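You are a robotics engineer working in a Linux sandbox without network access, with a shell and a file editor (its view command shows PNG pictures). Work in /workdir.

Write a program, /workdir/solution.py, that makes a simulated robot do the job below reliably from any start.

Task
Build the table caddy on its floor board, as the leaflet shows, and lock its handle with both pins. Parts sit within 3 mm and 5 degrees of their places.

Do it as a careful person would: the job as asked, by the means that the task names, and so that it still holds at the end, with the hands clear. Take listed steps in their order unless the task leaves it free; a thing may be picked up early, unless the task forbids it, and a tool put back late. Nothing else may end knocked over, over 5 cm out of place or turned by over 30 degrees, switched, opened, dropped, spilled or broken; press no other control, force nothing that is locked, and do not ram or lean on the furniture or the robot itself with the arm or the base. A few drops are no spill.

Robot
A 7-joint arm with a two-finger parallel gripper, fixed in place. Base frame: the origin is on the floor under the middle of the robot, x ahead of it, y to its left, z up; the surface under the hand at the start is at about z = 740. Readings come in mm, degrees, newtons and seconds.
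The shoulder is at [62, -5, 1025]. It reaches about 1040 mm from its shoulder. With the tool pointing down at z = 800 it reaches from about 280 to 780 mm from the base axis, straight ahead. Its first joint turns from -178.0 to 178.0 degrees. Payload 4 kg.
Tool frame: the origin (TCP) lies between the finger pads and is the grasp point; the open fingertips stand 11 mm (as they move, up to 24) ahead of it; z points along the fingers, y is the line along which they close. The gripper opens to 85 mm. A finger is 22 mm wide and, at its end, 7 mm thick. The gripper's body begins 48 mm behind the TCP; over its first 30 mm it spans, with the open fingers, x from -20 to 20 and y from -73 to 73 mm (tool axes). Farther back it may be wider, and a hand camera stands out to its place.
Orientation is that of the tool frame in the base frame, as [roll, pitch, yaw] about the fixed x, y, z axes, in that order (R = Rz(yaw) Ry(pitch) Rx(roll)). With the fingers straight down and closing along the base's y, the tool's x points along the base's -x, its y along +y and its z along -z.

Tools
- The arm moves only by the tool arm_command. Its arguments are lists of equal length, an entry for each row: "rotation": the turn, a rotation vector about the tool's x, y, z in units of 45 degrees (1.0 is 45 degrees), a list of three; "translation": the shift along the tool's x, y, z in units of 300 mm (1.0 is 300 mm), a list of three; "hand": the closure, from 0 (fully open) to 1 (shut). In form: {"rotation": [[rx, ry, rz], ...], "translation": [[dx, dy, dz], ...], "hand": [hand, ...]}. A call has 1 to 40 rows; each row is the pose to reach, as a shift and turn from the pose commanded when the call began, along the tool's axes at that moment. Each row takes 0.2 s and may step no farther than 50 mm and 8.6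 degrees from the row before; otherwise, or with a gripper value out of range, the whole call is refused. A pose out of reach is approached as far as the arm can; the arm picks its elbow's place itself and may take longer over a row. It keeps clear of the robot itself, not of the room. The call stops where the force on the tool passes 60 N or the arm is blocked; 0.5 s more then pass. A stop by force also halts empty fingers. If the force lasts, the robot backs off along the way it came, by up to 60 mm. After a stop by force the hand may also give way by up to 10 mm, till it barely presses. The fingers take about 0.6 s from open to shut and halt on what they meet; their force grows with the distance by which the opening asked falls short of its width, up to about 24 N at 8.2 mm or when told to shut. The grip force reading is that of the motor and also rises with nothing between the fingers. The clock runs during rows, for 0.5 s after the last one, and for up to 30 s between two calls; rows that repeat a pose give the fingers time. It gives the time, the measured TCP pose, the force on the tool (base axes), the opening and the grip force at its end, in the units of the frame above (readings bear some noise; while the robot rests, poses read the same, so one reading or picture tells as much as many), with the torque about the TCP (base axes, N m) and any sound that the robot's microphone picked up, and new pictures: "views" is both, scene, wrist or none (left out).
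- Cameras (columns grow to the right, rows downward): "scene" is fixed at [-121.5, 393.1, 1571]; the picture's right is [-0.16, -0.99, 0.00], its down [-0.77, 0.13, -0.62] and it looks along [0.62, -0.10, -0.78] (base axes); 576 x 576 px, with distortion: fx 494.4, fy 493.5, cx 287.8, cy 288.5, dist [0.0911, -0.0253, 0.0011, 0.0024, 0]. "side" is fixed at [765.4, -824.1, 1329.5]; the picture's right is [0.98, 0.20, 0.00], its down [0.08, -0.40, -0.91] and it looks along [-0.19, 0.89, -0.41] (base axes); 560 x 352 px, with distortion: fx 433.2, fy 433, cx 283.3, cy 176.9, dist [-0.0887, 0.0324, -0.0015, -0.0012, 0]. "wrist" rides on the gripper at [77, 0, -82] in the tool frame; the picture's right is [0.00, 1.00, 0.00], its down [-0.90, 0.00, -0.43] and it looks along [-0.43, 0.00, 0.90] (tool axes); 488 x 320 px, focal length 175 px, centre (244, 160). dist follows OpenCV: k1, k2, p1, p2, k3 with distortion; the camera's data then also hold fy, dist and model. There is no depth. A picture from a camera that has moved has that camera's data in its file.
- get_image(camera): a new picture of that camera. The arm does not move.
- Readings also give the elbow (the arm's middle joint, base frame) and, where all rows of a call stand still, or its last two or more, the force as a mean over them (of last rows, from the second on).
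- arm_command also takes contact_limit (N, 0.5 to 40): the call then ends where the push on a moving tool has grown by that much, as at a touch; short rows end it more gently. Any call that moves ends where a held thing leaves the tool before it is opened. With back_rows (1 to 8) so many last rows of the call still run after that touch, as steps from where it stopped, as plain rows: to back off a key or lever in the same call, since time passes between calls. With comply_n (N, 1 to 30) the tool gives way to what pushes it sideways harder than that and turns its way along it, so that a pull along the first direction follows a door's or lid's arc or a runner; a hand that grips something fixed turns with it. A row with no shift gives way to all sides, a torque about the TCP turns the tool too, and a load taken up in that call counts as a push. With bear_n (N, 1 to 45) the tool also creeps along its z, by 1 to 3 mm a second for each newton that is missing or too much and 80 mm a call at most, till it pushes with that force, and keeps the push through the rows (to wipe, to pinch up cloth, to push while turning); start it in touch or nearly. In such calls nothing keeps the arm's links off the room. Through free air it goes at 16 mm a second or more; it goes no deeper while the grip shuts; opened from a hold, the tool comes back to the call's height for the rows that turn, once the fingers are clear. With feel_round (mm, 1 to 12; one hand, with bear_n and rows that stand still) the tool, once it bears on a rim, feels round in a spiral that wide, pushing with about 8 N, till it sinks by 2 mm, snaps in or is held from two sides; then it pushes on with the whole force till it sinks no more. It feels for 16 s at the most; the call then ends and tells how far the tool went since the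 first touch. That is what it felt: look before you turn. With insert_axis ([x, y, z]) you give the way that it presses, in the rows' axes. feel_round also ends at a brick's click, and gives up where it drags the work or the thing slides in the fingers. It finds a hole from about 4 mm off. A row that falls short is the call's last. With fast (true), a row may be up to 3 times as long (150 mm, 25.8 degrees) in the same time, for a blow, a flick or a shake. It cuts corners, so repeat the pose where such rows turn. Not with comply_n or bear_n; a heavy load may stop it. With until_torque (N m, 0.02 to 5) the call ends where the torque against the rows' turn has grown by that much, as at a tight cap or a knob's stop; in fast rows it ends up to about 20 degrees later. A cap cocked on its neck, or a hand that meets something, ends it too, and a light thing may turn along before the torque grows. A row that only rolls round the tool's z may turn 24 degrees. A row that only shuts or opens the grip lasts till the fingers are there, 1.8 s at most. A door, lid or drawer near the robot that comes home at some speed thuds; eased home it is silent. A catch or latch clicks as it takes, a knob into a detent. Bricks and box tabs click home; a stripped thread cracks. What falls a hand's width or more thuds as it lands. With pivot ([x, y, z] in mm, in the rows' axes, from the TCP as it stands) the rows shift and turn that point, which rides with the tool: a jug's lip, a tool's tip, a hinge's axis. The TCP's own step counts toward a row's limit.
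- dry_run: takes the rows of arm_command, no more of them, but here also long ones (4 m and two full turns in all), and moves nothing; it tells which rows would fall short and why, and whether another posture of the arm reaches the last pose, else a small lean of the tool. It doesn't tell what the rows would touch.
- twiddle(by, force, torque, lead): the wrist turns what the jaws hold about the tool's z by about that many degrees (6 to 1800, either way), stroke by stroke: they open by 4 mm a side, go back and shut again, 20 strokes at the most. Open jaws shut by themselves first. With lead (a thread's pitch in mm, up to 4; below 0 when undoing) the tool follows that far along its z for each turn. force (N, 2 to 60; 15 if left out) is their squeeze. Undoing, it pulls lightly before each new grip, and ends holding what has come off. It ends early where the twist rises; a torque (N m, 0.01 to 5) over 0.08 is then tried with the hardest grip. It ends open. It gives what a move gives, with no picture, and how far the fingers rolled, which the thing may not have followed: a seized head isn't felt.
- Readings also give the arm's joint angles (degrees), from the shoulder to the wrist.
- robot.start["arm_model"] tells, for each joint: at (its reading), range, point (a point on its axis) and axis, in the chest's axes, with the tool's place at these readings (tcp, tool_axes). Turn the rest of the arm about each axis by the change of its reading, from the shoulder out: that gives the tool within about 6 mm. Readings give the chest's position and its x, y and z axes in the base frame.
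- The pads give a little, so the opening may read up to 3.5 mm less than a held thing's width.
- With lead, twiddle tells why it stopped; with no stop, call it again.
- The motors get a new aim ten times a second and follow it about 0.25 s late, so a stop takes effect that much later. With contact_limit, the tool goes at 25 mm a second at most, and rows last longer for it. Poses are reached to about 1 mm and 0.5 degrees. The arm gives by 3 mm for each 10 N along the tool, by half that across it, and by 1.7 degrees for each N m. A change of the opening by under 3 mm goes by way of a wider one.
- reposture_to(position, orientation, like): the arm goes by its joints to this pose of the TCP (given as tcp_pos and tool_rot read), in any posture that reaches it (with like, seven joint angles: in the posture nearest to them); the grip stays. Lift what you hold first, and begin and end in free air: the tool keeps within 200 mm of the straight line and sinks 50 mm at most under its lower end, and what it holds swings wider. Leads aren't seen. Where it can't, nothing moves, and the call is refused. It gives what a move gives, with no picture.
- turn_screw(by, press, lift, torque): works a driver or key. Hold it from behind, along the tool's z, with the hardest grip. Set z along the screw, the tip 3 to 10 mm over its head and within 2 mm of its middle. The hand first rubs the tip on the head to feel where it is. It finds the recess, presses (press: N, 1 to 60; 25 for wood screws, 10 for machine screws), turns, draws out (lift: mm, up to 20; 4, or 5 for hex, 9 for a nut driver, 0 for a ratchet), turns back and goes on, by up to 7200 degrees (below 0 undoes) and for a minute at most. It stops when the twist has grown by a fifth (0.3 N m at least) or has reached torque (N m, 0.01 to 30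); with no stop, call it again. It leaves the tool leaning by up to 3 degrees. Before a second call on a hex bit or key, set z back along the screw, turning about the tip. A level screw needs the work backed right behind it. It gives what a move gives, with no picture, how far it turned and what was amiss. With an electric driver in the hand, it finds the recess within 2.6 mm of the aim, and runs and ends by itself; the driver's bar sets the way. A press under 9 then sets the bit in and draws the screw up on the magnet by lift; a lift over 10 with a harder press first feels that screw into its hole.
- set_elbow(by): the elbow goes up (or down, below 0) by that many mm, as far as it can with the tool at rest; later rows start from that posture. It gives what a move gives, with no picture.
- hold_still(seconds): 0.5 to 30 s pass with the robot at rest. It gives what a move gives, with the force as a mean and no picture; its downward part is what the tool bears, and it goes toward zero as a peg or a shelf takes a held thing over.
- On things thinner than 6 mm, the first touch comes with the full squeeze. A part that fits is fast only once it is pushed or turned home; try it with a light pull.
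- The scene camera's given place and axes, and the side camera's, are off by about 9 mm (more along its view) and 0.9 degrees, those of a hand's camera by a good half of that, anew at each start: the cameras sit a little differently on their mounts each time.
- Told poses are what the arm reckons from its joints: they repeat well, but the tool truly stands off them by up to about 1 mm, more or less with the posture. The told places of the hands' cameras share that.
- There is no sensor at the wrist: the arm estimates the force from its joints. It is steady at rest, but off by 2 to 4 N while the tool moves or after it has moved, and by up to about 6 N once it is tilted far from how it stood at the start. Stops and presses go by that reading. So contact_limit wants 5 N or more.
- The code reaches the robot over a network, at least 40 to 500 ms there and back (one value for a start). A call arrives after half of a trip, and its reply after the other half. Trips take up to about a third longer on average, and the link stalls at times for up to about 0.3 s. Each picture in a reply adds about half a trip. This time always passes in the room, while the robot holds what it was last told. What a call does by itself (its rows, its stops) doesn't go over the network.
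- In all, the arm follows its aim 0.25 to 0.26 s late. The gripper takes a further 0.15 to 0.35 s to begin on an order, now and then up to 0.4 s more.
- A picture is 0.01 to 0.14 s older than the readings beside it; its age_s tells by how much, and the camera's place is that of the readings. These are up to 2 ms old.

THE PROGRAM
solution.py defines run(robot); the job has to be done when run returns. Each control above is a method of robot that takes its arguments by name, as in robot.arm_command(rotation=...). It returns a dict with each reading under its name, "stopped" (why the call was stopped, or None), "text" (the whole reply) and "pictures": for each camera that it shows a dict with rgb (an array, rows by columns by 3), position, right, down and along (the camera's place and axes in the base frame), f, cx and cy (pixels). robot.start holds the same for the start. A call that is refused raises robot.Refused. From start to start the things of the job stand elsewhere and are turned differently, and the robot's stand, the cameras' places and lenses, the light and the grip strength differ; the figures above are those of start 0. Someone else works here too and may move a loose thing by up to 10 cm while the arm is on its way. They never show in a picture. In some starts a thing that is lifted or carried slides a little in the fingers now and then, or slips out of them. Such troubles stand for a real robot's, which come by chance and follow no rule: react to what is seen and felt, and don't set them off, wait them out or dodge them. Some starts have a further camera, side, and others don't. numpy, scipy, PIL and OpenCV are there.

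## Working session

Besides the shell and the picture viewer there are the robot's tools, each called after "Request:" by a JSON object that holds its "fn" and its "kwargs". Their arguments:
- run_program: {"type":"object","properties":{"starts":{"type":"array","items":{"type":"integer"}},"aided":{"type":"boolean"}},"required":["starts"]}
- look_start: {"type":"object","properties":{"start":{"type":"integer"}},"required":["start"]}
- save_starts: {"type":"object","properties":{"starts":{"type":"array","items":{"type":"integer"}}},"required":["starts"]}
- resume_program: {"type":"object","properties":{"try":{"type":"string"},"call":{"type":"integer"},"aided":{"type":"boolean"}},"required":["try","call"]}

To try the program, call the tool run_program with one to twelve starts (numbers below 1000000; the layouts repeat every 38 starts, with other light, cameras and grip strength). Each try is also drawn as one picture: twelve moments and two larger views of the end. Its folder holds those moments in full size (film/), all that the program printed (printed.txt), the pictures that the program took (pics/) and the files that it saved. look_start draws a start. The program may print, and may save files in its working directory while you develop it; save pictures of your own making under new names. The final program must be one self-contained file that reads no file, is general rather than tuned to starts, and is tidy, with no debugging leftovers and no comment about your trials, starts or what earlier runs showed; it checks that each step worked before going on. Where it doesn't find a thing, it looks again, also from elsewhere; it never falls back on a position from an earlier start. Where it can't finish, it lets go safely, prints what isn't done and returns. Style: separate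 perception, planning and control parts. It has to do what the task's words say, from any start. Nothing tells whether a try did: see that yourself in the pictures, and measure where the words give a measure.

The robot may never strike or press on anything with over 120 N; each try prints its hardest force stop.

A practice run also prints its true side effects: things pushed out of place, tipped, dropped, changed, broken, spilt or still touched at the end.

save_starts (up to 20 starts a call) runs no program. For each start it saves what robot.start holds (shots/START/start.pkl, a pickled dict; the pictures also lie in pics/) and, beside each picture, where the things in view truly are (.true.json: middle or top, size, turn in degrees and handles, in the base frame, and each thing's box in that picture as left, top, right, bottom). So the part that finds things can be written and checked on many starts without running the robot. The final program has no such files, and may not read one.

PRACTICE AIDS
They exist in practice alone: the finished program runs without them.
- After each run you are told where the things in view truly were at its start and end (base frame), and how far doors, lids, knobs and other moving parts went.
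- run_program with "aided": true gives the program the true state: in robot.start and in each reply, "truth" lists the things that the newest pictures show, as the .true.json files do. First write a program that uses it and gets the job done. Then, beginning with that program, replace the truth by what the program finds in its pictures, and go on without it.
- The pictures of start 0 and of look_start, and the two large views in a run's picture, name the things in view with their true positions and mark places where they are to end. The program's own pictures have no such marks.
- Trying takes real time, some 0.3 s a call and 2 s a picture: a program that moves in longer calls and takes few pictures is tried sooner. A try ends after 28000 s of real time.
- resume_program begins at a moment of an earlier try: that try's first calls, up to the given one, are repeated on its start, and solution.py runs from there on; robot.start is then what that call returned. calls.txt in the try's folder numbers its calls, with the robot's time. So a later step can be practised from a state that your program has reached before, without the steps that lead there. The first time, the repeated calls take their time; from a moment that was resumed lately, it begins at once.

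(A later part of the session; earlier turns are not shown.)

```bash
cd /workdir && cat src/a_models.py src/b_fit.py
```

```text
"""Builds the table caddy: end boards, side rails, divider, handle bar and two pins.

Sections: geometry, models of the parts and of the hand, perception, planning, control, the job.
Lengths are in mm and angles in degrees; a pose is a 4 x 4 matrix in the robot's base frame.
"""
import collections
import contextlib
import functools
import itertools

import cv2
import numpy as np
from scipy.spatial import cKDTree
from scipy.spatial.transform import Rotation

# ======================================================================================
# Geometry
# ======================================================================================

X, Y, Z = np.eye(3)


def turn(vector):
    """Rotation matrix of a rotation vector in degrees."""
    return Rotation.from_rotvec(np.asarray(vector, float), degrees=True).as_matrix()


def turn_vector(matrix):
    return Rotation.from_matrix(matrix).as_rotvec(degrees=True)


def pose(position=(0, 0, 0), rotation=None):
    result = np.eye(4)
    result[:3, 3] = position
    if rotation is not None:
        result[:3, :3] = rotation
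    return result


def flat(x, y, z, yaw=0.0):
    return pose((x, y, z), turn(Z * yaw))


def inverse(frame):
    return pose(-frame[:3, :3].T @ frame[:3, 3], frame[:3, :3].T)


def apply(frame, points):
    return np.asarray(points, float) @ frame[:3, :3].T + frame[:3, 3]


def shifted(frame, offset):
    return pose(frame[:3, 3] + offset, frame[:3, :3])


def unit(vector):
    return vector / np.maximum(np.linalg.norm(vector, axis=-1, keepdims=True), 1e-9)


def bearing(vector):
    return np.degrees(np.arctan2(vector[1], vector[0]))


def wrap(angle):
    return (angle + 180.0) % 360.0 - 180.0


def gap(first, second):
    """Distance and angle between two poses."""
    return (np.linalg.norm(first[:3, 3] - second[:3, 3]),
            np.linalg.norm(turn_vector(first[:3, :3].T @ second[:3, :3])))


def in_pad_plane(change):
    """What is left of a change of pose, in the tool's axes, once flat pads have closed on the thing."""
    return pose(change[:3, 3] * (1, 0, 1), turn(turn_vector(change[:3, :3]) * Y))


class Boxes:
    """A set of oriented boxes, for lines of sight and for clearances."""

    def __init__(self, centre, half, axes):
        self.centre = np.reshape(centre, (-1, 3)).astype(float)
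        self.half = np.reshape(half, (-1, 3)).astype(float)
        self.axes = np.reshape(axes, (-1, 3, 3)).astype(float)

    @staticmethod
    def span(x, y, z):
        limits = np.sort(np.array([x, y, z], float))
        return Boxes(limits.mean(1), (limits[:, 1] - limits[:, 0]) / 2, np.eye(3))

    @staticmethod
    def beam(start, end, side, half_side, half_other, overhang=0.0):
        """A box from one point to another, with one of its cross axes along `side`."""
        start, end = np.asarray(start, float), np.asarray(end, float)
        along = unit(end - start)
        other = unit(np.cross(along, side))
        axes = np.column_stack([np.cross(other, along), other, along])
        return Boxes((start + end) / 2, (half_side, half_other, np.linalg.norm(end - start) / 2 + overhang), axes)

    @staticmethod
    def join(sets):
        sets = list(sets)
        if not sets:
            return Boxes([], [], [])
        return Boxes(*(np.concatenate([getattr(s, name) for s in sets]) for name in ("centre", "half", "axes")))

    def subset(self, chosen):
        return Boxes(self.centre[chosen], self.half[chosen], self.axes[chosen])

    def moved(self, frame):
        return Boxes(apply(frame, self.centre), self.half, frame[:3, :3] @ self.axes)

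    def grown(self, margin):
        return Boxes(self.centre, self.half + margin, self.axes)

    def corners(self):
        signs = np.array(list(itertools.product((-1, 1), repeat=3)))
        return (self.centre[:, None] + np.einsum("bij,bkj->bki", self.axes, signs * self.half[:, None])).reshape(-1, 3)

    def distance_to(self, points):
        """Signed distance of each point to the nearest box (negative inside)."""
        excess = np.abs(np.einsum("pbi,bij->pbj", points[:, None] - self.centre, self.axes)) - self.half
        return (np.linalg.norm(np.maximum(excess, 0), axis=2) + np.minimum(excess.max(2), 0)).min(1)

    def hide(self, eye, points):
        """For each point, whether a box lies between it and the eye."""
        hidden = np.zeros(len(points), bool)
        rays = points - eye
        length = np.linalg.norm(rays, axis=1)
        offset = self.centre - eye
        along = offset @ (rays / length[:, None]).T
        radius = np.linalg.norm(self.half, axis=1)[:, None]
        near = ((offset ** 2).sum(1)[:, None] - along ** 2 < radius ** 2) & (along - radius < length)
        box, ray = np.nonzero(near)
        origin = np.einsum("bi,bij->bj", -offset, self.axes)[box]
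        step = np.einsum("ni,nij->nj", rays[ray], self.axes[box])
        step[np.abs(step) < 1e-9] = 1e-9
        first, second = (-self.half[box] - origin) / step, (self.half[box] - origin) / step
        enter, leave = np.minimum(first, second).max(1), np.maximum(first, second).min(1)
        hidden[ray[(enter < leave) & (enter < 1 - 0.5 / length[ray]) & (leave > 0)]] = True
        return hidden

    def clearance(self, other, enough=40.0):
        """A lower bound of the distance between two sets (separating axes), capped at `enough`."""
        offset = other.centre - self.centre[:, None]
        reach = np.linalg.norm(self.half, axis=1)[:, None] + np.linalg.norm(other.half, axis=1)
        i, j = np.nonzero(np.linalg.norm(offset, axis=2) - reach < enough)
        if len(i) == 0:
            return enough
        a, b = self.axes[i].transpose(0, 2, 1), other.axes[j].transpose(0, 2, 1)
        crossed = np.cross(a[:, :, None], b[:, None]).reshape(-1, 9, 3)
        size = np.linalg.norm(crossed, axis=2, keepdims=True)
        axes = np.concatenate([a, b, np.where(size > 0.05, crossed / np.maximum(size, 0.05), a[:, :1])], axis=1)
        apart = (np.abs(axes @ offset[i, j][..., None]) - np.abs(axes @ self.axes[i]) @ self.half[i][..., None]
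                 - np.abs(axes @ other.axes[j]) @ other.half[j][..., None])
        return min(enough, apart.max(1).min())


# ======================================================================================
# Models
# ======================================================================================

TABLE_Z = 740.0
TABLE = Boxes.span((-2000, 2000), (-2000, 2000), (TABLE_Z - 50, TABLE_Z))
SLOT_X = 95.0          # end boards from the middle of the floor
RAIL_Y = 42.0          # side rails from the middle of the floor
RAIL_Z = 42.0          # middle of rails and divider above the floor
HOLE_Z = 145.0         # the handle's axis above the floor
END_TOP = 171.0
TENON = 15.4
PIN_X = 106.0          # pin holes from the middle of the handle bar
PIN_SHANK = 24.0
PIN_HEAD = 32.0
LEAFLET_LEAN = 28.5
LEAFLET_HEIGHT = 301.0


class Shape:
    """A rigid thing: its edges (two ends, two face normals), its solid boxes and its wood."""

    def __init__(self, wood, edges, boxes, twins=()):
        self.wood = wood
        self.edges = np.array(edges, float).reshape(-1, 4, 3)
        self.boxes = Boxes.join(boxes)
        self.twins = [np.eye(4)] + [pose(rotation=turn(axis * 180)) for axis in twins]
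        self.corners = self.boxes.corners()
        self.low, self.high = self.corners.min(0), self.corners.max(0)
        self.middle = (self.low + self.high) / 2
        self.long_axis = np.eye(3)[np.argmax(self.high - self.low)]


def prism_edges(outline, half, frame=np.eye(4)):
    """Edges of an x-z outline (anticlockwise; clockwise for a hole) drawn out along y."""
    points = np.array([(x, 0.0, z) for x, z in outline])
    following = np.roll(points, -1, axis=0)
    normals = unit(np.cross(Y, following - points))
    edges = []
    for i, (a, b, normal) in enumerate(zip(points, following, normals)):
        edges += [(a + side * half * Y, b + side * half * Y, normal, side * Y) for side in (-1, 1)]
        if normal @ normals[i - 1] < 0.9:
            edges.append((a - half * Y, a + half * Y, normal, normals[i - 1]))
    return [(*apply(frame, edge[:2]), *(np.array(edge[2:]) @ frame[:3, :3].T)) for edge in edges]


def post_edges(rings, frame=np.eye(4)):
    """Edges of a stack of rectangles (half x, half y, z), lowest first."""
    signs = np.array([(1, -1), (1, 1), (-1, 1), (-1, -1)])
    points = np.array([[(sx * hx, sy * hy, z) for sx, sy in signs] for hx, hy, z in rings], float)
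    sides = unit(np.cross(np.roll(points, -1, axis=1)[:-1] - points[:-1], points[1:] - points[:-1]))
    faces = np.concatenate([np.tile(-Z, (1, 4, 1)), sides, np.tile(Z, (1, 4, 1))])
    edges = []
    for level, i in itertools.product(range(len(rings)), range(4)):
        edges.append((points[level, i], points[level, (i + 1) % 4], faces[level, i], faces[level + 1, i]))
        if level:
            edges.append((points[level - 1, i], points[level, i], faces[level, i], faces[level, i - 1]))
    return [(*apply(frame, edge[:2]), *(np.array(edge[2:]) @ frame[:3, :3].T)) for edge in edges]


def mirrored(right_half):
    return list(right_half) + [(-x, z) for x, z in reversed(right_half)]


def opening(x, z, half_x, half_z):
    return [(x - half_x, z - half_z), (x - half_x, z + half_z), (x + half_x, z + half_z), (x + half_x, z - half_z)]


def both_sides(x, y, z):
    return [Boxes.span(np.multiply(x, side), y, z) for side in (-1, 1)]


def floor_shape():
    """Origin in the middle of the top face; x is the long way."""
    lying = pose((0, 0, -8), turn(X * 90))
    edges = prism_edges(mirrored([(120, -56), (120, 56)]), 8, lying)
    for side in (-1, 1):
        rim = prism_edges(opening(side * SLOT_X, 0, 6.3, 20.3), 8, lying)
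        edges += [edge for edge in rim if min(edge[0][2], edge[1][2]) > -1]
    z = (-16, 0)
    boxes = [Boxes.span((-88.7, 88.7), (-56, 56), z), Boxes.span((-120, 120), (20.3, 56), z),
             Boxes.span((-120, 120), (-56, -20.3), z), *both_sides((101.3, 120), (-56, 56), z)]
    return Shape("orange", edges, boxes, [Z])


def end_board_shape():
    """Origin in the middle of the shoulder line above the tenon; y is the thickness."""
    outline = mirrored([(20, -TENON), (20, 0), (56, 0), (56, 60), (47.4, 60), (46.35, 59), (46.35, 42), (37.65, 42),
                        (37.65, 59), (36.6, 60), (33, 60), (20, 115), (20, 158), (17, 166), (10, END_TOP)])
    edges = [edge for edge in prism_edges(outline, 6) if max(edge[0][2], edge[1][2]) > -0.1
             and min(edge[0][2], edge[1][2]) > -0.1]
    edges += post_edges([(19, 4.5, -TENON), (20, 6, 1.8 - TENON), (20, 6, 0)])[:-8]
    edges += [(np.array([sx * 20, sy * 6, 1.8 - TENON]), np.array([sx * 20, sy * 6, 0]), sx * X, sy * Y)
              for sx in (-1, 1) for sy in (-1, 1)]
    edges += prism_edges(opening(0, HOLE_Z, 8.5, 8.5), 6)
    y = (-6, 6)
    boxes = [Boxes.span((-20, 20), y, (1.8 - TENON, HOLE_Z - 8.5)), Boxes.span((-19, 19), (-4.5, 4.5), (-TENON, 0)),
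             Boxes.span((-56, 56), y, (0, 42)), Boxes.span((-37.6, 37.6), y, (42, 59.6)),
             Boxes.span((-16.5, 16.5), y, (HOLE_Z + 8.5, 166)), Boxes.span((-10, 10), y, (166, END_TOP)),
             *both_sides((46.4, 56), y, (42, 59.8)), *both_sides((8.5, 20), y, (HOLE_Z - 8.5, 158.5))]
    boxes += [Boxes.beam((side * 26.2, 0, 58.4), (side * 13.2, 0, 113.4), Y, 6, 7) for side in (-1, 1)]
    return Shape("orange", edges, boxes, [Z])


def slat_shape(half_length, notch_x, notch_half, top_notch):
    """A side rail or the divider. Origin in its middle; y is the thickness; the two notches face down."""
    inner, outer = notch_x - notch_half, notch_x + notch_half
    half = [(inner - 1.2, -18), (inner, -16.8), (inner, 0), (outer, 0), (outer, -16.8), (outer + 1.2, -18),
            (half_length, -18), (half_length, 14), (half_length - 4, 18)]
    if top_notch:
        half += [(top_notch + 1.2, 18), (top_notch, 16.8), (top_notch, 0)]
    y = (-4, 4)
    boxes = [Boxes.span((-inner, inner), y, (-18, 0)), *both_sides((outer, half_length), y, (-18, 14)),
             *both_sides((top_notch + 0.6 if top_notch else 0, half_length - 3.8), y, (0, 18))]
    return Shape("pale", prism_edges(mirrored(half), 4), boxes, [Z])


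def bar_shape():
    """Origin in its middle; x is the long way and the pin holes run along z."""
    edges = post_edges([(5.3, 5.3, -124.9), (8, 8, -120), (8, 8, 120), (5.3, 5.3, 124.9)], pose(rotation=turn(Y * 90)))
    for side in (-1, 1):
        rim = prism_edges(opening(side * PIN_X, 0, 3.3, 3.3), 8, pose(rotation=turn(X * 90)))
        edges += [edge for edge in rim if abs(edge[0][2] - edge[1][2]) < 1]
    boxes = [Boxes.span((-120, 120), (-8, 8), (-8, 8)), Boxes.span((-124.9, 124.9), (-5.3, 5.3), (-5.3, 5.3))]
    return Shape("yellow", edges, boxes, [X, Y, Z])


def pin_shape():
    """Origin under the head; y is the thickness. Its edges are rounded, so it looks a little smaller than it is."""
    tip, taper = 0.3 - PIN_SHANK, 4 - PIN_SHANK
    edges = post_edges([(7.5, 3.5, 0.5), (7.5, 3.5, PIN_HEAD - 0.5)])
    edges += [edge for edge in post_edges([(1.4, 1.4, tip), (2.65, 2.65, taper), (2.65, 2.65, 0)])
              if min(edge[0][2], edge[1][2]) < -1]
    boxes = [Boxes.span((-7.5, 7.5), (-3.5, 3.5), (0.5, PIN_HEAD - 0.5)),
             Boxes.span((-2.65, 2.65), (-2.65, 2.65), (taper, 0.5)), Boxes.span((-1.4, 1.4), (-1.4, 1.4), (tip, 0))]
    return Shape("dark", edges, boxes, [Z])


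def parts_board_shape(holders):
    """Origin in the middle of the board's top; holders are blocks (x, y, half x, half y, height)."""
    edges = post_edges([(105, 135, -9), (105, 135, 0)])
    boxes = [Boxes.span((-105, 105), (-135, 135), (-9, 0))]
    for x, y, half_x, half_y, height in holders:
        edges += post_edges([(half_x, half_y, 0), (half_x, half_y, height)], pose((x, y, 0)))[4:]
        boxes.append(Boxes.span((x - half_x, x + half_x), (y - half_y, y + half_y), (0, height)))
    return Shape("board", edges, boxes)


def leaflet_shape():
    """Origin in the middle of the sheet's lower edge; the sheet leans back toward +y."""
    leaning = pose(rotation=turn(X * -LEAFLET_LEAN))
    edges = post_edges([(210, 0.5, 0), (210, 0.5, LEAFLET_HEIGHT)], leaning)
    edges = [edge for edge in edges if min(apply(inverse(leaning), edge[:2])[:, 1]) < 0]
    return Shape("paper", edges, [Boxes.span((-210, 210), (-0.5, 0.5), (0, LEAFLET_HEIGHT)).moved(leaning)])


FLOOR = floor_shape()
END_BOARD = end_board_shape()
RAIL = slat_shape(116, SLOT_X, 6.35, 4.35)
DIVIDER = slat_shape(56, RAIL_Y, 4.35, 0)
BAR = bar_shape()
PIN = pin_shape()
LEAFLET = leaflet_shape()
END_KIT = parts_board_shape([(-60, 45, 18.9, 33, 17.9), (5, 45, 18.9, 33, 17.9), (70, -60, 11.7, 11.7, 26),
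                             (70, 20, 11.7, 11.7, 26), (-30, -93.8, 20, 4, 12), (-30, -76.2, 20, 4, 12)])
RAIL_KIT = parts_board_shape([(x + side * 8.8, y, 4, 12, 12) for x in (15, 73) for y in (-60, 60) for side in (-1, 1)])
KITS = {"end kit": END_KIT, "rail kit": RAIL_KIT}

# Each part: its shape, the board that it is delivered on and its place there.
< truncated lines 329-377 >
... 80), turn(Z * yaw))]
    for side in (-1, 1):
        joint, heel = (0, side * (inner + 7), tip - 43), (0, side * (inner + 25), tip - 50)
        knuckle = (0, side * (56 + 22 * share - 15 * share ** 2), -65 - 23 * share)
        boxes += [Boxes.beam((0, side * 12.7, -76), joint, X, 18, 6, 4), Boxes.beam(joint, heel, X, 14, 6, 3),
                  Boxes.beam(heel, knuckle, X, 14, 6.5, 6), Boxes.beam((0, side * 31, -84), knuckle, X, 8, 9)]
    return Boxes.join(boxes)


def hand_boxes(width):
    return Boxes.join([finger_boxes(width), palm_boxes(width)])


# ======================================================================================
# Perception
# ======================================================================================

class Body:
    """A thing in the room. Its pose is kept relative to the thing that it sits in, if any."""

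    def __init__(self, name, shape, local=None, parent=None):
        self.name, self.shape, self.parent = name, shape, parent
        self.local = np.eye(4) if local is None else local
        self.anchor = self.local        # where it was set down; its play in a socket is reckoned from there

    @property
    def pose(self):
        return self.parent.pose @ self.local if self.parent else self.local

    def put(self, frame, parent=None):
        self.parent = parent
        self.local = self.anchor = inverse(parent.pose) @ frame if parent else frame

    def boxes(self):
        return self.shape.boxes.moved(self.pose)

    def middle(self):
        return apply(self.pose, self.shape.middle)

    def lineage(self):
        return [self] + (self.parent.lineage() if self.parent else [])


class View:
    """A picture with its camera. `mount` is a Body whose pose corrects the camera's told place."""

    def __init__(self, name, picture, mount, robot_boxes):
        self.name, self.mount, self.robot_boxes = name, mount, robot_boxes
        self.rgb = np.asarray(picture["rgb"])
        self.image = self.rgb.astype(np.float32)
        axes = np.column_stack([picture["right"], picture["down"], picture["along"]])
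        self.told = pose(picture["position"], Rotation.from_matrix(axes).as_matrix())
        self.focal = np.array([picture["f"], picture.get("fy") or picture["f"]], float)
        self.centre = np.array([picture["cx"], picture["cy"]], float) - 0.5    # told from the first pixel's corner
        self.distortion = np.array(picture["dist"], float) if picture.get("dist") is not None else np.zeros(5)
        self.size = np.array(self.rgb.shape[1::-1])
        self.slack = Body("slack", None)

    @property
    def pose(self):
        return self.told @ self.mount.local @ self.slack.local

    def project(self, points):
        """Pixel places (far outside for what is behind or beside the camera) and camera coordinates."""
        local = apply(inverse(self.pose), points)
        plane = local[..., :2] / np.maximum(local[..., 2:], 1.0)
        x, y = plane[..., 0], plane[..., 1]
        k1, k2, p1, p2, k3 = self.distortion
        r2 = x * x + y * y
        scale = 1 + r2 * (k1 + r2 * (k2 + r2 * k3))
        bent = np.stack([x * scale + 2 * p1 * x * y + p2 * (r2 + 2 * x * x),
                         y * scale + p1 * (r2 + 2 * y * y) + 2 * p2 * x * y], axis=-1)
        outside = (local[..., 2] < 15) | (r2 > 1.4 * np.sum((self.size / 2 / self.focal) ** 2))
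        return np.where(outside[..., None], -1e4, bent * self.focal + self.centre), local

    def shows(self, pixels, margin=3):
        return np.all((pixels >= margin) & (pixels <= self.size - 1 - margin), axis=-1)

    def sees(self, points, solids):
        """Which points lie in the picture with nothing in front of them."""
        seen = self.shows(self.project(points)[0])
        seen[seen] = ~Boxes.join([solids, self.robot_boxes]).hide(self.pose[:3, 3], points[seen])
        return seen


def lookup(image, pixels):
    """Bilinear values of an image at an (n, m, 2) array of pixel places."""
    pixels = pixels.astype(np.float32)
    blocks = [cv2.remap(image, pixels[i:i + 30000], None, cv2.INTER_LINEAR, borderMode=cv2.BORDER_REPLICATE)
              for i in range(0, len(pixels), 30000)]
    return np.concatenate(blocks)


class EdgeSamples:
    """Points on the edges of some bodies that a view should show."""

    def __init__(self, view, bodies, solids, spacing=3.0):
        self.view, self.bodies = view, bodies
        eye = view.pose[:3, 3]
        columns = []
        for index, body in enumerate(bodies):
            edges = body.shape.edges
            local_eye = apply(inverse(body.pose), eye)
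            middles = edges[:, :2].mean(1)
            facing = np.einsum("eki,ei->ek", edges[:, 2:], unit(local_eye - middles))
            along = edges[:, 1] - edges[:, 0]
            sight = middles - local_eye
            pixels = view.focal[0] * np.linalg.norm(np.cross(along, unit(sight)), axis=1) / np.linalg.norm(sight, axis=1)
            counts = np.where((facing.max(1) > 0) & (pixels > 2.5), np.clip(pixels / spacing, 1, 70), 0).astype(int)
            edge = np.repeat(np.arange(len(edges)), counts)
            rank = np.arange(len(edge)) - np.repeat(np.cumsum(counts) - counts, counts)
            inset = np.minimum(0.8 / pixels[edge], 0.3)
            share = inset + (1 - 2 * inset) * (rank + 0.5) / counts[edge]
            points = edges[edge, 0] + share[:, None] * along[edge]
            lifted = apply(body.pose, points + 0.15 * unit(edges[edge, 2] + edges[edge, 3]))
            keep = view.sees(lifted, solids) if len(edge) else np.zeros(0, bool)
            columns.append((np.full(keep.sum(), index), edge[keep] + 1000 * index, points[keep],
                            unit(along[edge[keep]]), facing[edge[keep]].min(1) < 0.03))
        self.owner, self.edge, self.points, self.directions, self.outline = (np.concatenate(c) for c in zip(*columns))
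        self.count = len(self.owner)
        if self.count:
            self.place()
            crowding = self.nearest_parallel()
            self.blur = np.minimum(crowding, 3.5 - crowding).clip(0)
            _, edge, members = np.unique(self.edge, return_inverse=True, return_counts=True)
            self.shared_variance = members[edge] * (0.12 + 0.45 * self.blur) ** 2    # one edge's samples err alike

    def place(self):
        frames = np.array([body.pose for body in self.bodies])[self.owner]
        self.world = np.einsum("nij,nj->ni", frames[:, :3, :3], self.points) + frames[:, :3, 3]
        self.pixels, self.local = self.view.project(self.world)
        ahead = self.view.project(self.world + 0.2 * np.einsum("nij,nj->ni", frames[:, :3, :3], self.directions))[0]
        self.tangent = unit(ahead - self.pixels)
        self.normal = self.tangent[:, ::-1] * (-1, 1)

    def nearest_parallel(self):
        """Pixels from each sample to the next edge beside it; close edges blur into one."""
        pairs = cKDTree(self.pixels).query_pairs(5.0, output_type="ndarray")
        i, j = np.concatenate([pairs, pairs[:, ::-1]]).T
        offset = self.pixels[j] - self.pixels[i]
        beside = ((self.edge[i] != self.edge[j]) & (np.abs(np.sum(self.tangent[i] * self.tangent[j], axis=1)) > 0.9)
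                  & (np.abs(np.sum(offset * self.tangent[i], axis=1)) < 2.2))
        distance = np.full(self.count, 9.0)
        np.minimum.at(distance, i[beside], np.abs(np.sum(offset * self.normal[i], axis=1))[beside])
        return distance

    def profile(self, reach):
        """Places along each sample's normal, half a pixel apart, with the picture's slope and contrast there."""
        self.place()
        steps = np.arange(-np.ceil(reach) - 2, np.ceil(reach) + 2.01, 0.5)
        line = self.pixels[:, None] + steps[:, None] * self.normal[:, None]
        colours = sum(lookup(self.view.image, line + shift * self.tangent[:, None]) for shift in (-1, 0, 1)) / 3
        slope = np.linalg.norm(colours[:, 3:] - colours[:, :-3], axis=2)
        level = (colours[:, 1:-2].mean(2) + colours[:, 2:-1].mean(2)) / 2
        return (steps[3:] + steps[:-3]) / 2, slope, slope / (level + 40)

    def measure(self, reach):
        """Offset along the normal to the likeliest edge in the picture, and that edge's contrast."""
        places, slope, contrast = self.profile(reach)
        places, middle, contrast = places[1:-1], slope[:, 1:-1], contrast[:, 1:-1]
        peak = (middle >= slope[:, :-2]) & (middle > slope[:, 2:]) & (np.abs(places) <= reach + 0.25)
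        merit = np.where(peak, np.minimum(contrast, 0.35) * np.exp(-0.8 * (places / reach) ** 2), 0)
        best, rows = merit.argmax(1), np.arange(self.count)
        left, top, right = (slope[rows, best + k] for k in range(3))
        offset = places[best] + 0.25 * (right - left) / np.maximum(2 * top - left - right, 1e-6)
        return offset, np.where(merit[rows, best] > 0, contrast[rows, best], 0.0)

    def jacobian(self, unknowns):
        """Pixels along each sample's normal for each mm and degree that the unknown bodies and cameras move."""
        x, y, z = self.local.T
        scaled = self.normal * self.view.focal / z[:, None]
        pull = np.column_stack([scaled, -(scaled[:, 0] * x + scaled[:, 1] * y) / z]) @ self.view.pose[:3, :3].T
        movers = [(mover, mover.pose, 1, self.owner == i) for i, body in enumerate(self.bodies) for mover in body.lineage()]
        movers += [(mover, self.view.pose, -1, slice(None)) for mover in (self.view.mount, self.view.slack)]
        rows = np.zeros((self.count, len(unknowns), 6))
        for mover, frame, sign, which in movers:
            if mover in unknowns:
                moment = np.cross(self.world[which] - frame[:3, 3], pull[which]) * np.radians(1)
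                rows[which, unknowns.index(mover)] = sign * np.hstack([pull[which] @ frame[:3, :3], moment @ frame[:3, :3]])
        return rows.reshape(self.count, -1)


def spread(shift, angle):
    """Standard deviations of a pose along and about its own three axes."""
    return np.concatenate([np.broadcast_to(shift, 3), np.broadcast_to(angle, 3)]).astype(float)


def solids_of(bodies):
    return Boxes.join(body.boxes() for body in bodies).grown(-0.05)


def visible_edges(views, bodies, everything):
    solids = solids_of(everything)
    return [samples for samples in (EdgeSamples(view, bodies, solids) for view in views) if samples.count]


def move_by(unknowns, step):
    for body, change in zip(unknowns, step.reshape(-1, 6)):
        body.local = body.local @ pose(change[:3], turn(change[3:]))


def search_edges(views, tracked, everything, freedom):
    """Tries thousands of moves of the bodies in `freedom` (Body: spread) and makes the one that hits most edges."""
    unknowns, deviation = list(freedom), np.concatenate(list(freedom.values()))
    samples = visible_edges(views, tracked, everything)
    if not samples:
        return
    random, reach = np.random.default_rng(0), 40
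    rows = np.concatenate([s.jacobian(unknowns) for s in samples]) * deviation
    strength = np.concatenate([np.minimum(s.profile(reach)[2] / 0.2, 1) * (0.5 + 0.5 * s.outline[:, None]) for s in samples])
    chosen = random.permutation(np.nonzero(np.linalg.norm(rows, axis=1) > 0.5)[0])[:500]
    if len(chosen) < 6:
        return
    rows, strength = rows[chosen], strength[chosen].astype(np.float32)
    trials = np.vstack([np.zeros(len(deviation)), 1.3 * random.normal(size=(4000, len(deviation)))])
    for pixels in (5.0, 3.0, 2.0, 1.2, 0.7, 0.4):
        blurred = cv2.GaussianBlur(strength, (41, 1), max(pixels, 1.0))
        columns = np.clip(np.round(2 * trials @ rows.T + strength.shape[1] // 2).astype(int), 0, strength.shape[1] - 1)
        merit = blurred[np.arange(len(rows)), columns].mean(1) - 0.003 * np.sum(trials ** 2, axis=1)
        best = trials[np.argsort(-merit)[:40]]
        shape = np.linalg.inv(rows.T @ rows / len(rows) / (0.6 * pixels) ** 2 + 6 * np.eye(len(deviation)))
        noise = random.normal(size=(1600, len(deviation))) @ np.linalg.cholesky(shape).T
        trials = np.vstack([best, np.repeat(best, 40, axis=0) + noise])
    move_by(unknowns, best[0] * deviation)


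def fit_edges(views, tracked, everything, freedom, search=False, reaches=(3, 2, 1.3)):
    """Moves the bodies and cameras in `freedom` (Body: spread) till the tracked edges lie on those in the pictures.

    Returns the remaining standard deviations of each of them.
    """
    unknowns = list(freedom)
    prior = [body.local.copy() for body in unknowns]
    stiffness = np.concatenate(list(freedom.values())) ** -2.0
    normal_matrix = np.diag(stiffness)
    if search:
        search_edges(views, tracked, everything, freedom)
    for reach in reaches:
        samples = visible_edges(views, tracked, everything)
        for _ in range(2 if samples else 0):
            offsets, contrast = np.concatenate([s.measure(reach) for s in samples], axis=1)
            rows = np.concatenate([s.jacobian(unknowns) for s in samples])
            variance = (0.15 + 0.02 / np.maximum(contrast, 1e-3)) ** 2 + np.concatenate([s.shared_variance for s in samples])
            changes = [inverse(start) @ body.local for start, body in zip(prior, unknowns)]
            drift = np.concatenate([np.r_[c[:3, 3], turn_vector(c[:3, :3])] for c in changes])
            step = np.zeros(len(stiffness))
            for width in (1.0, 0.5, 0.3, 0.3):
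                weights = (contrast > 0.04) / variance / (1 + ((offsets - rows @ step) / (width * reach)) ** 2) ** 2
                normal_matrix = rows.T @ (rows * weights[:, None]) + np.diag(stiffness)
                step = np.linalg.solve(normal_matrix, rows.T @ (weights * offsets) - stiffness * drift)
            move_by(unknowns, step)
    return dict(zip(unknowns, np.sqrt(np.diag(np.linalg.inv(normal_matrix))).reshape(-1, 6)))


def edge_mask(view, bodies):
    """1 where an edge of these bodies runs through the picture, else 0."""
    mask = np.zeros(view.rgb.shape[:2], np.float32)
    for samples in visible_edges([view], bodies, bodies) if bodies else []:
        strokes = samples.pixels[:, None] + np.array([[-1.5], [1.5]]) * samples.tangent[:, None]
        cv2.polylines(mask, np.round(strokes).astype(np.int32), False, 1)
    return cv2.GaussianBlur(mask, (3, 3), 0)


def edge_support(views, bodies, everything, masks=None):
    """The share of these bodies' outlines that the pictures confirm, and how many points were tried.

    `masks` gives, for each view, the edges that other things account for; these prove nothing.
    """
    found = tried = 0
    for samples in visible_edges(views, bodies, everything):
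        offset, contrast = samples.measure(1.5)
        telling = samples.outline & (lookup(masks[samples.view], samples.pixels[None])[0] < 0.3 if masks else True)
        found += np.sum((np.clip(contrast / 0.08, 0, 1) * (np.abs(offset) < 0.8 + 0.5 * samples.blur))[telling])
        tried += np.sum(telling)
    return found / max(tried, 1), tried
```

```bash
cd /workdir && sed -n 325,389p src/a_models.py; cat src/c_find.py
```

```text
RAIL_KIT = parts_board_shape([(x + side * 8.8, y, 4, 12, 12) for x in (15, 73) for y in (-60, 60) for side in (-1, 1)])
KITS = {"end kit": END_KIT, "rail kit": RAIL_KIT}

# Each part: its shape, the board that it is delivered on and its place there.
PARTS = {
    "end board 1": (END_BOARD, "end kit", flat(5, 45, 17.9, 90)),
    "end board 2": (END_BOARD, "end kit", flat(-60, 45, 17.9, 90)),
    "side rail 1": (RAIL, "rail kit", flat(15, 0, 18, 90)),
    "side rail 2": (RAIL, "rail kit", flat(73, 0, 18, 90)),
    "divider": (DIVIDER, "end kit", flat(-30, -85, 18, 0)),
    "pin 1": (PIN, "end kit", flat(70, -60, 26, 90)),
    "pin 2": (PIN, "end kit", flat(70, 20, 26, 90)),
}

# Where the leaflet puts the parts: the pins in the handle bar's frame, the others in the floor board's.
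SEATS = {
    END_BOARD: [flat(x, 0, 0, 90) for x in (-SLOT_X, SLOT_X)],
    RAIL: [flat(0, y, RAIL_Z) for y in (-RAIL_Y, RAIL_Y)],
    DIVIDER: [flat(0, 0, RAIL_Z, 90)],
    BAR: [flat(0, 0, HOLE_Z)],
    PIN: [flat(x, 0, 8, 90) for x in (-PIN_X, PIN_X)],
}

FULL_OPENING = 85.0
HAND_CAMERA = np.array([77.0, 0.0, -82.0])


def fingertip(width):
    """How far the fingertips stand ahead of the TCP at this opening."""
    return np.sqrt(57.15 ** 2 - (width / 2 - 5.7) ** 2) - 32.9


@functools.lru_cache(64)
def finger_boxes(width):
    """The two pads with their backs, in the tool frame."""
    tip, inner = fingertip(width), width / 2
    boxes = []
    for side in (-1, 1):
        y = side * np.array([inner, inner + 6.5])
        boxes += [Boxes.span((-11, 11), y, (tip - 37.5, tip - 2.5)), Boxes.span((-8.5, 8.5), y, (tip - 3, tip)),
                  Boxes.span((-7.5, 7.5), side * np.array([inner + 6.5, inner + 13.5]), (tip - 45, tip - 6))]
    return Boxes.join(boxes)


@functools.lru_cache(64)
def palm_boxes(width):
    """The finger links, the gripper's body, its cameras and the wrist, in the tool frame."""
    tip, inner, share = fingertip(width), width / 2, width / FULL_OPENING
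    boxes = [Boxes.span((-20, 20), (-24, 24), (-70, -48.5)), Boxes.span((-20, 20), (-43, 43), (-102, -64)),
             Boxes.span((-56, -34), (-18, 18), (-122, -83)), Boxes.span((35, 82), (-46, 46), (-170, -136)),
             Boxes((84, 0, -97), (13, 14, 13), turn(Y * -25.4)), Boxes.beam((35, 0, -122), (72, 0, -107), Y, 8, 5)]
    for yaw in (0, 45):
        boxes += [Boxes((0, 0, -150), (36, 36, 50), turn(Z * yaw)), Boxes((0, 0, -280), (43, 43, 80), turn(Z * yaw))]
    for side in (-1, 1):
        joint, heel = (0, side * (inner + 7), tip - 43), (0, side * (inner + 25), tip - 50)
        knuckle = (0, side * (56 + 22 * share - 15 * share ** 2), -65 - 23 * share)
        boxes += [Boxes.beam((0, side * 12.7, -76), joint, X, 18, 6, 4), Boxes.beam(joint, heel, X, 14, 6, 3),
                  Boxes.beam(heel, knuckle, X, 14, 6.5, 6), Boxes.beam((0, side * 31, -84), knuckle, X, 8, 9)]
    return Boxes.join(boxes)


def hand_boxes(width):
    return Boxes.join([finger_boxes(width), palm_boxes(width)])


def colour_features(view):
    """Warmth (red over blue), brightness and redness (red over what the warmth accounts for) of each pixel, in logs."""
    red, green, blue = np.log(cv2.GaussianBlur(view.image, (0, 0), 0.7) + 4).transpose(2, 0, 1)
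    return red - blue, (red + green + blue) / 3, cv2.GaussianBlur(red - 1.92 * green + 0.92 * blue, (0, 0), 0.8)


def usual_colour(view):
    """The colour features of the table, which fills most of the middle of a distant picture."""
    rows, columns = (slice(n // 5, n - n // 5) for n in view.rgb.shape[:2])
    return tuple(np.median(feature[rows, columns]) for feature in colour_features(view))


@functools.lru_cache(32)
def wood_likeness(view, wood, usual):
    """For each pixel, from 0 to about 1, how much it looks like this wood."""
    warmth, brightness, redness = (feature - level for feature, level in zip(colour_features(view), usual))
    if wood == "orange":
        return np.clip((warmth - 0.15) / 0.35, 0, 1)
    if wood == "dark":
        return np.clip((redness - 0.02) / 0.09, 0, 1.5) * np.clip((0.2 - brightness) / 0.4, 0, 1)
    if wood == "paper":
        return np.clip((0.03 - warmth) / 0.15, 0, 1) * np.clip((brightness + 0.3) / 0.4, 0, 1)
    return np.clip((brightness + 0.3) / 0.5, 0, 2.5) * np.clip((0.55 - warmth) / 0.2, 0, 1)


def uncovered(view, boxes):
    """1 where none of the boxes shows in the picture, else 0."""
    mask = np.ones(view.rgb.shape[:2], np.float32)
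    for corners in view.project(boxes.corners())[0].reshape(-1, 8, 2):
        corners = corners[corners[:, 0] > -5e3]
        if len(corners) > 2:
            cv2.fillConvexPoly(mask, cv2.convexHull(np.round(corners).astype(np.int32)), 0)
    return mask


def probes(shape, frame, count=60):
    """Points on the most telling face of a shape, and points just around that face."""
    axes = frame[:3, :3] @ shape.boxes.axes[0]
    corners = shape.corners @ shape.boxes.axes[0]
    low, high = corners.min(0), corners.max(0)
    normal = np.argmax((1 if shape.wood in ("orange", "paper") else np.abs(axes[2])) / (high - low))
    border = np.clip(0.08 * np.median(high - low), 6, 16)
    ranges = [np.arange(a - border + 1, b + border, max(2.0, border / 3)) for a, b in zip(low, high)]
    ranges[normal] = [high[normal] if axes[2, normal] > 0 else low[normal]]
    grid = np.stack(np.meshgrid(*ranges), axis=-1).reshape(-1, 3)
    distance = shape.boxes.distance_to(grid @ shape.boxes.axes[0].T)
    points = grid @ axes.T + frame[:3, 3]
    random = np.random.default_rng(0)
    return [random.permutation(points[chosen])[:count] for chosen in (distance < 0.5, distance > border / 2)]


def propose(views, usual, members, seed, centre, radius, covers, count, headings=(0, 360)):
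    """The likeliest poses of a rigid group, found by its colours.

    `members` lists (shape, pose in the group); `seed` is the group's pose at x = y = 0 before it is turned about
    the vertical within `headings`; `covers` are boxes whose pixels say nothing. Returns (score, pose), best first.
    """
    cell, level_step = 4.0, 4.0
    points, weights, woods = [], [], []
    for shape, local in members:
        for sign, group in zip((1, -1), probes(shape, seed @ local, 120 // len(members))):
            points += list(group)
            weights += [sign / len(group) / len(members)] * len(group)
            woods += [shape.wood] * len(group)
    points = np.array(points)
    extent = np.linalg.norm(points[:, :2], axis=1).max()
    pad, size = int(extent / cell) + 2, 2 * int(radius / cell) + 1
    ticks = cell * (np.arange(size + 2 * pad) - pad - size // 2)
    ground = np.stack(np.meshgrid(centre[0] + ticks, centre[1] + ticks, indexing="ij"), axis=-1)
    if np.ptp(points[:, 2]) > 60:
        level_step = 12.0
    keys = [(wood, level_step * round(z / level_step)) for wood, z in zip(woods, points[:, 2])]
    masks = [uncovered(view, Boxes.join([covers, view.robot_boxes])) for view in views]
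    pictures = {wood: [np.dstack([wood_likeness(view, wood, usual[view.name]) * mask, mask])
                       for view, mask in zip(views, masks)] for wood in set(woods)}
    plans = {}
    for wood, z in set(keys):
        total = np.zeros(ground.shape, np.float32)
        for view, picture in zip(views, pictures[wood]):
            pixels = view.project(np.dstack([ground, np.full(ground.shape[:2], z)]))[0].astype(np.float32)
            total += cv2.remap(picture, pixels, None, cv2.INTER_LINEAR)
        plans[wood, z] = (total[..., 0] + 0.04) / (total[..., 1] + 0.1)
    yaws = np.arange(*headings, 360 / np.clip(extent, 24, 120))
    scores = np.zeros((len(yaws), size, size), np.float32)
    for score, yaw in zip(scores, yaws):
        cells = np.round(points @ turn(Z * yaw).T / cell).astype(int) + pad
        for (i, j, _), key, weight in zip(cells, keys, weights):
            score += np.float32(weight) * plans[key][i:i + size, j:j + size]
    found = []
    for _ in range(count):
        k, i, j = np.unravel_index(scores.argmax(), scores.shape)
        found.append((scores[k, i, j], flat(*ground[i + pad, j + pad], 0, yaws[k]) @ seed))
        scores[np.abs(wrap(yaws - yaws[k])) < 20, max(i - 5, 0):i + 6, max(j - 5, 0):j + 6] = -1
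    return found
```

```bash
cd /workdir && cat src/d_scene.py
```

```text
Sighting = collections.namedtuple("Sighting", "merit share colour frame parent")

ON_TABLE = spread((9, 9, 0.2), (0.03, 0.03, 3))
AT_REST = spread((1.5, 1.5, 0.7), (0.08, 0.08, 0.4))
HELD = spread((0.6, 0.4, 0.8), (0.3, 0.6, 0.3))    # of a held part: y between the pads, z downward
PIN_HELD = spread((0.6, 0.4, 0.25), (0.3, 0.6, 0.3))
SLID = spread((3, 0.4, 6), (0.3, 4, 0.3))
PIN_SLID = spread((0.6, 0.4, 6), (0.3, 0.8, 0.3))  # a pin is too small to show more than how low it hangs
SLIDES = [(0, 0), (12, 0), (12, 8), (12, -8), (22, 0), *((5, side * swing) for swing in (16, 28, 42) for side in (1, -1))]
LEAST_SLIDE = 3.2
PLAY = {END_BOARD: spread((0.15, 0.15, 0.1), (0.4, 0.1, 0.2)), RAIL: spread((0.3, 0.2, 0.1), (0.5, 0.05, 0.1)),
        DIVIDER: spread((0.3, 0.2, 0.1), (0.5, 0.1, 0.2)), BAR: spread((1.0, 0.3, 0.3), (0.5, 0.1, 0.1)),
        PIN: spread(0.3, 1.0)}                      # of a part in its holder or its seat
HALF_THREADED = spread((3, 0.5, 1.5), (0.7, 2, 1))
RACKING = spread(0.01, (1.5, 0.01, 0.01))          # of an end board while the handle bar is pushed through it


def resting_turns(shape):
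    """The ways in which a loose part can lie, apart from turns about the vertical."""
    slat = (X * 90, X * 0, X * 180)
    return [turn(way) for way in {END_BOARD: slat[:1], RAIL: slat, DIVIDER: slat, BAR: slat[1:2], PIN: (X * 90, Y * 90)}[shape]]


def resting_pose(shape, rotation, ground, spot=(0, 0)):
    """The pose of a shape that is turned so and rests on the ground with its middle over a spot."""
    middle = rotation @ shape.middle
    return pose((spot[0] - middle[0], spot[1] - middle[1], ground - (shape.corners @ rotation[2]).min()), rotation)


def leaning_poses(shape, frame):
    """Poses that a lying part takes when one side or one end of it is propped up."""
    corners, middle = apply(frame, shape.corners), apply(frame, shape.middle)
    level_axes = sorted((axis for axis in frame[:3, :3].T if abs(axis[2]) < 0.5), key=lambda axis: np.ptp(corners @ axis))
    for axis, angles in zip(level_axes, ((10, 20, 32), (18, 36, 54))):
        for angle in np.outer((1, -1), angles).flat:
            rotation = turn(axis * angle) @ frame[:3, :3]
            yield resting_pose(shape, rotation, corners[:, 2].min(), middle)


def rolled_poses(shape, frame):
    """A pose turned about the shape's long axis, through its middle."""
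    return [frame @ pose(shape.middle, turn(shape.long_axis * angle)) @ pose(-shape.middle)
            for angle in (0, 20, -20, 45, -45, 90, -90, 180)]


def lying_poses(shape):
    """Poses of a part that lies on the table or on one of the boards."""
    return [resting_pose(shape, rotation, TABLE_Z + ground) for rotation in resting_turns(shape) for ground in (0, 9, 16)]


def propped_poses(shape):
    """Poses of a part that lies on top of the side rails, or with one end up."""
    poses = []
    for rotation in resting_turns(shape)[:1]:
        hinge = np.cross(Z, rotation @ shape.long_axis)
        angles = (12, 24, 36, 50) if shape in (RAIL, DIVIDER, BAR) else (22, -22, 45, -45)
        poses += [resting_pose(shape, turn(hinge * angle) @ rotation, TABLE_Z + 4) for angle in angles]
        poses += [resting_pose(shape, rotation, TABLE_Z + ground) for ground in (35, 58, 76)]
    return poses


class Scene:
    """What is known of the things on the table and of the cameras."""

    def __init__(self, start, hand):
        self.hand = hand
        self.grip = Body("grip", None, parent=self.hand)      # takes up whatever a held part has slid
        self.floor = Body("floor board", FLOOR)
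        self.leaflet = Body("leaflet", LEAFLET)
        self.bar = Body("handle bar", BAR)
        self.kits = {name: Body(name, shape) for name, shape in KITS.items()}
        self.parts = {name: Body(name, shape, local, self.kits[kit]) for name, (shape, kit, local) in PARTS.items()}
        self.parts[self.bar.name] = self.bar
        self.placed = set()
        self.mounts = {name: Body(name, None) for name in start["pictures"]}
        self.usual = {}

    def things(self):
        bodies = [self.floor, self.leaflet, *self.kits.values(), *self.parts.values()]
        return [body for body in bodies if body.lineage()[-1] in self.placed or self.hand in body.lineage()]

    def family(self, head):
        return [head] + [part for part in self.parts.values() if head in part.lineage()[1:]]

    def in_hand(self, part):
        return inverse(self.hand.pose) @ part.pose

    def view(self, name, picture, robot_boxes):
        view = View(name, picture, self.mounts[name], robot_boxes)
        self.usual.setdefault(name, usual_colour(view))
        return view

    def support(self, views, bodies):
        return edge_support(views, bodies, self.things())

    def confirmed(self, views, bodies, share=0.6):
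        """Whether the pictures together show these bodies where they are thought to be, or one of them clearly does."""
        shares, tried = np.transpose([self.support([view], bodies) for view in views])
        return shares @ tried >= share * tried.sum() >= share * 12 or np.any((shares > 0.88) & (tried >= 40))

    def fit(self, views, tracked, freedom, search=False):
        """Fits some bodies; the fixed cameras give a little, as the arm's told pose is a little off."""
        slack = {view.slack: spread(0.15, 0.03) if view.name == "wrist" else spread(1.0, 0.04) for view in views}
        return fit_edges(views, tracked, self.things(), {**slack, **freedom}, search)

    def play(self, part):
        return HALF_THREADED if part is self.bar and abs(part.local[0, 3]) > 25 else PLAY[part.shape]

    def follow_up(self, body, views, bar_shifted=False):
        """Corrects the pose of a thing at rest, and of what it sits in. Returns whether it is there."""
        root, things, bar = body.lineage()[-1], self.things(), self.bar
        family = self.family(root)
        saved = [member.local for member in family]
        for looseness in (1, 4):
            for member in family[1:]:
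                member.local = member.anchor
            own = (spread(1.5, 1.0) if root in self.parts.values() else AT_REST) * looseness
            if looseness > 1:
                search_edges(views, family, things, {root: own})
            for member in family[1:] if root is self.floor else []:
                if member is bar and bar_shifted:
                    search_edges(views, [bar], things, {bar: self.play(bar) + 2 * np.eye(6)[0]})
                elif member.shape is END_BOARD and bar.parent is self.grip:
                    search_edges(views, [member], things, {member: RACKING})
            self.fit(views, family, {root: own, **{member: self.play(member) for member in family[1:]}})
            if self.confirmed(views, [body], 0.7) and self.confirmed(views, family, 0.72):
                if bar in family[1:]:
                    bar.anchor = shifted(bar.anchor, (bar.local - bar.anchor)[0, 3] * X)
                return True
            for member, local in zip(family, saved):
                member.local = local
        return False

    def hang(self, part, drop=0.0, swing=0.0):
        """Puts a held part back at its anchor in the hand, or so much lower and swung; the grip's z points downward."""
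        down = -self.hand.pose[2, :3]
        self.grip.local = pose(rotation=turn(Y * np.degrees(np.arctan2(down[0], down[2]))))
        part.parent = self.grip
        part.local = pose(drop * Z, turn(Y * swing)) @ inverse(self.grip.local) @ part.anchor

    def follow_hold(self, part, views, refine=True):
        """Corrects where a part sits in the fingers. Returns whether it is seen there, and how far it has slid."""
        best, before = (0.0, None), (self.grip.local, part.local)
        for drop, swing in SLIDES[:1 if part.shape is PIN else None]:
            self.hang(part, drop, swing)
            self.fit(views, [part], {self.grip: PIN_SLID if part.shape is PIN else SLID}, search=True)
            shares, tried = np.transpose([self.support([view], [part]) for view in views])
            weights = np.minimum(tried, 30)
            merit = shares @ weights / max(weights.sum(), 12) - 0.06 * bool(drop or swing)
            if merit > best[0]:
                best = (merit, in_pad_plane(self.in_hand(part) @ inverse(part.anchor)))
            if best[0] > 0.84:
                break
        seen, corners = best[0] > 0.5, apply(part.anchor, part.shape.corners)
        slid = np.linalg.norm(apply(best[1], corners) - corners, axis=1).max() if seen else 0.0
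        if slid > LEAST_SLIDE:
            part.anchor = best[1] @ part.anchor
        if slid > LEAST_SLIDE or refine:
            self.hang(part)
            self.fit(views, [part], {self.grip: PIN_HELD if part.shape is PIN else HELD})
        else:
            self.grip.local, part.local = before
        return seen, slid

    def seats(self, shape):
        """The leaflet's places for a shape, as (parent, pose in it)."""
        return [(self.bar if shape is PIN else self.floor, local) for local in SEATS[shape]]

    def holders(self, shape, leans=(0,)):
        """The places on the parts boards that hold a shape upright, as (parent, pose in it).

        A slat also stands on end in an end board's holder, where it may lean to either side.
        """
        places = [(self.kits[kit], local) for own, kit, local in PARTS.values() if own is shape]
        if shape in (RAIL, DIVIDER):
            stands = [pose(-9 * Z, turn(X * lean)) @ pose((shape.high[0] - 8.9) * Z, turn(Y * angle))
                      for lean in leans for angle in (90, -90)]
            places += [(kit, local @ stand) for kit, local in self.holders(END_BOARD) for stand in stands]
        return places

    def vacant(self, frame, part):
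        """Whether no other part stands where this one would be."""
        others = Boxes.join(other.boxes() for other in self.things() if other is not part and other in self.parts.values())
        return part.shape.boxes.grown(-1.5).moved(frame).clearance(others) > 0

    def find(self, body, views, centre, radius):
        """Searches the pictures for a thing and whatever sits in it. Returns whether it was found."""
        before, family, is_part = body.pose, self.family(body), body in self.parts.values()
        body.put(before)
        self.placed.discard(body)
        masks = {view: edge_mask(view, self.things()) for view in views}

        def tried_out(colour, frame, parent=None):
            body.put(frame)
            everything = self.things() + family
            freedom = ON_TABLE if not is_part else spread(2, 3) if parent else spread(5, 4)
            fit_edges(views, family, everything, {body: freedom}, search=True, reaches=(2.5, 1.5))
            share, tried = edge_support(views, family, everything, masks)
            sound = share > (0.7 if parent else 0.55) and tried >= 20 and not (is_part and self.sunk(body) > 4)
            return Sighting(share + 0.3 * colour - (not sound), share * sound, colour, body.pose, parent)

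        def best_of(sightings):
            return sorted(sightings, key=lambda sighting: -sighting.merit)[:3]

        seeds = lying_poses(body.shape) if is_part else [flat(0, 0, TABLE_Z - body.shape.low[2])]
        coloured = self.by_colour(body, views, seeds, centre, radius)
        guesses = coloured + [(0.5, *place) for place in self.landings(body, before) if is_part]
        best = best_of(tried_out(*guess) for guess in guesses)
        if is_part and (body.shape is PIN or not best or best[0].share < 0.9):
            guesses = self.by_colour(body, views, propped_poses(body.shape), centre, radius)
            guesses += [(colour, leaning) for colour, frame in coloured[:2] for leaning in leaning_poses(body.shape, frame)]
            best = best_of(best + [tried_out(*guess) for guess in guesses])
            for sighting in [sighting for sighting in best if sighting.parent is None]:
                best += [tried_out(sighting.colour, frame) for frame in rolled_poses(body.shape, sighting.frame)]
        best = [sighting for sighting in best_of(best) if sighting.merit > 0.55]
        body.put(*((best[0].frame, best[0].parent) if best else (before,)))
        if best:
            self.placed.add(body)
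            if body is self.bar:
                self.read_pin_holes(views)
        return bool(best)

    def landings(self, part, before):
        """Where a lost part may sit, as (pose, parent): in a holder, in a seat, or straight under where it was."""
        sockets = self.holders(part.shape, (0, 13, -13)) + self.seats(part.shape)
        places = [(parent.pose @ local, parent) for parent, local in sockets
                  if parent in self.things() and self.vacant(parent.pose @ local, part)]
        if part is self.bar and np.linalg.norm((inverse(self.floor.pose) @ before)[1:3, 3] - (0, HOLE_Z)) < 15:
            return places + [(before, self.floor)]
        others = Boxes.join([TABLE] + [thing.boxes() for thing in self.things()])
        falls = (shifted(before, -drop * Z) for drop in range(0, 500, 3))
        return places + [(next((frame for frame in falls if part.shape.boxes.moved(frame).clearance(others) < 1), before), None)]

    def sunk(self, part):
        """How deep a part seems to be in the table or in another thing."""
        others = Boxes.join([TABLE] + [thing.boxes() for thing in self.things() if part not in thing.lineage()])
        return max(0.0, -part.boxes().clearance(others))

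    def by_colour(self, body, views, seeds, centre, radius):
        """The likeliest places where a thing lies in one of the seed poses, as (how well the colours fit, pose)."""
        members = [(member.shape, inverse(body.pose) @ member.pose) for member in self.family(body)
                   if member.shape.wood != "board" and (member is body or member.shape is not PIN)]
        covers = Boxes.join(thing.boxes() for thing in self.things()
                            if thing.shape.wood != "board" and (thing is not self.floor or body.shape.wood == "orange"))
        headings = bearing(centre) + np.array([-160, -20]) if body is self.leaflet else (0, 360)    # it faces the robot
        proposals = [proposal for seed in seeds if members
                     for proposal in propose(views, self.usual, members, seed, centre, radius, covers, 6, headings)]
        chosen = []
        for colour, frame in sorted(proposals, key=lambda proposal: -proposal[0]):
            alike = [np.linalg.norm(apply(frame, body.shape.middle) - apply(other, body.shape.middle)) < 25
                     for _, other in chosen]
            if colour > 0.25 and sum(alike) < 5:
                chosen.append((colour, frame))
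        return chosen[:10]

    def locate(self, body, views, centre, radius):
        """Confirms a thing where it was, else finds it or what it sits in elsewhere. Returns whether it is known."""
        root = body.lineage()[-1]
        if root in self.placed and self.follow_up(body, views, bar_shifted=True):
            return True
        if root is not body and not (root in self.placed and self.follow_up(root, views)):
            return self.find(root, views, centre, radius) and self.follow_up(body, views)
        return self.find(body, views, centre, radius)

    def read_pin_holes(self, views):
        """Turns the model of the bar by a quarter if its holes show in the other pair of faces."""
        solids, darkness = solids_of(self.things()), []
        for axis in (Z, Y):
            depth, weight = 0.0, 1e-6
            for view, end, side in itertools.product(views, (-1, 1), (-1, 1)):
                spots = apply(self.bar.pose, [end * (PIN_X + step) * X + side * 8.3 * axis for step in (0, -9, 9)])
                sight = view.pose[:3, 3] - spots[0]
                sharpness = (view.focal[0] * (side * self.bar.pose[:3, :3] @ axis) @ sight / (sight @ sight)) ** 2
                if view.sees(spots, solids).all():
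                    level = np.log(lookup(view.image, view.project(spots)[0][None])[0].mean(1) + 4)
                    depth, weight = depth + sharpness * (level[1:].min() - level[0]), weight + sharpness
            darkness.append(depth / weight if weight > 0.01 else 0.15)
        if darkness[1] > darkness[0]:
            self.bar.put(self.bar.pose @ pose(rotation=turn(X * 90)), self.bar.parent)

    def mount_spread(self, name):
        return spread(5, 0.6) if name == "wrist" else spread(12, 1.0)

    def align_cameras(self, views, around):
        """A first correction of each camera's place, from the floor board. Returns whether the board was found."""
        wrist_views = [view for view in views if view.name == "wrist"]
        seed, wrist = flat(0, 0, TABLE_Z - FLOOR.low[2]), self.mounts["wrist"]
        members, nothing = [(FLOOR, np.eye(4))], Boxes.join([])
        self.floor.put(propose(views, self.usual, members, seed, around, 450, nothing, 1)[0][1])
        self.floor.put(propose(wrist_views, self.usual, members, seed, self.floor.pose[:2, 3], 60, nothing, 1)[0][1])
        fit_edges(wrist_views, [self.floor], [self.floor], {self.floor: ON_TABLE, wrist: self.mount_spread("wrist")}, True)
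        if not all(edge_support([view], [self.floor], [self.floor])[0] > 0.7 for view in wrist_views[-3:]):
            return False
        self.placed.add(self.floor)
        for name, mount in self.mounts.items():
            own = [view for view in views if view.name == name]
            if mount is not wrist and own:
                fit_edges(own, [self.floor], [self.floor], {mount: self.mount_spread(name)}, True)
        return True

    def calibrate(self, views):
        """Fits all that was found and the cameras' mounts to all these pictures together."""
        things = self.things()
        for name, mount in self.mounts.items():
            own = [view for view in views if view.name == name]
            if name != "wrist" and own:
                fit_edges(own, things, things, {mount: self.mount_spread(name) / 2}, True)
        freedom = {body: spread(3, 2) if body is self.bar else ON_TABLE for body in things if body.parent is None}
        freedom.update({mount: self.mount_spread(name) for name, mount in self.mounts.items()})
        freedom.update({view.slack: spread(0.35, 0.04) for view in views if view.name == "wrist"})
        fit_edges(views, things, things, freedom, reaches=(4, 2.5, 1.5, 1.3))
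```

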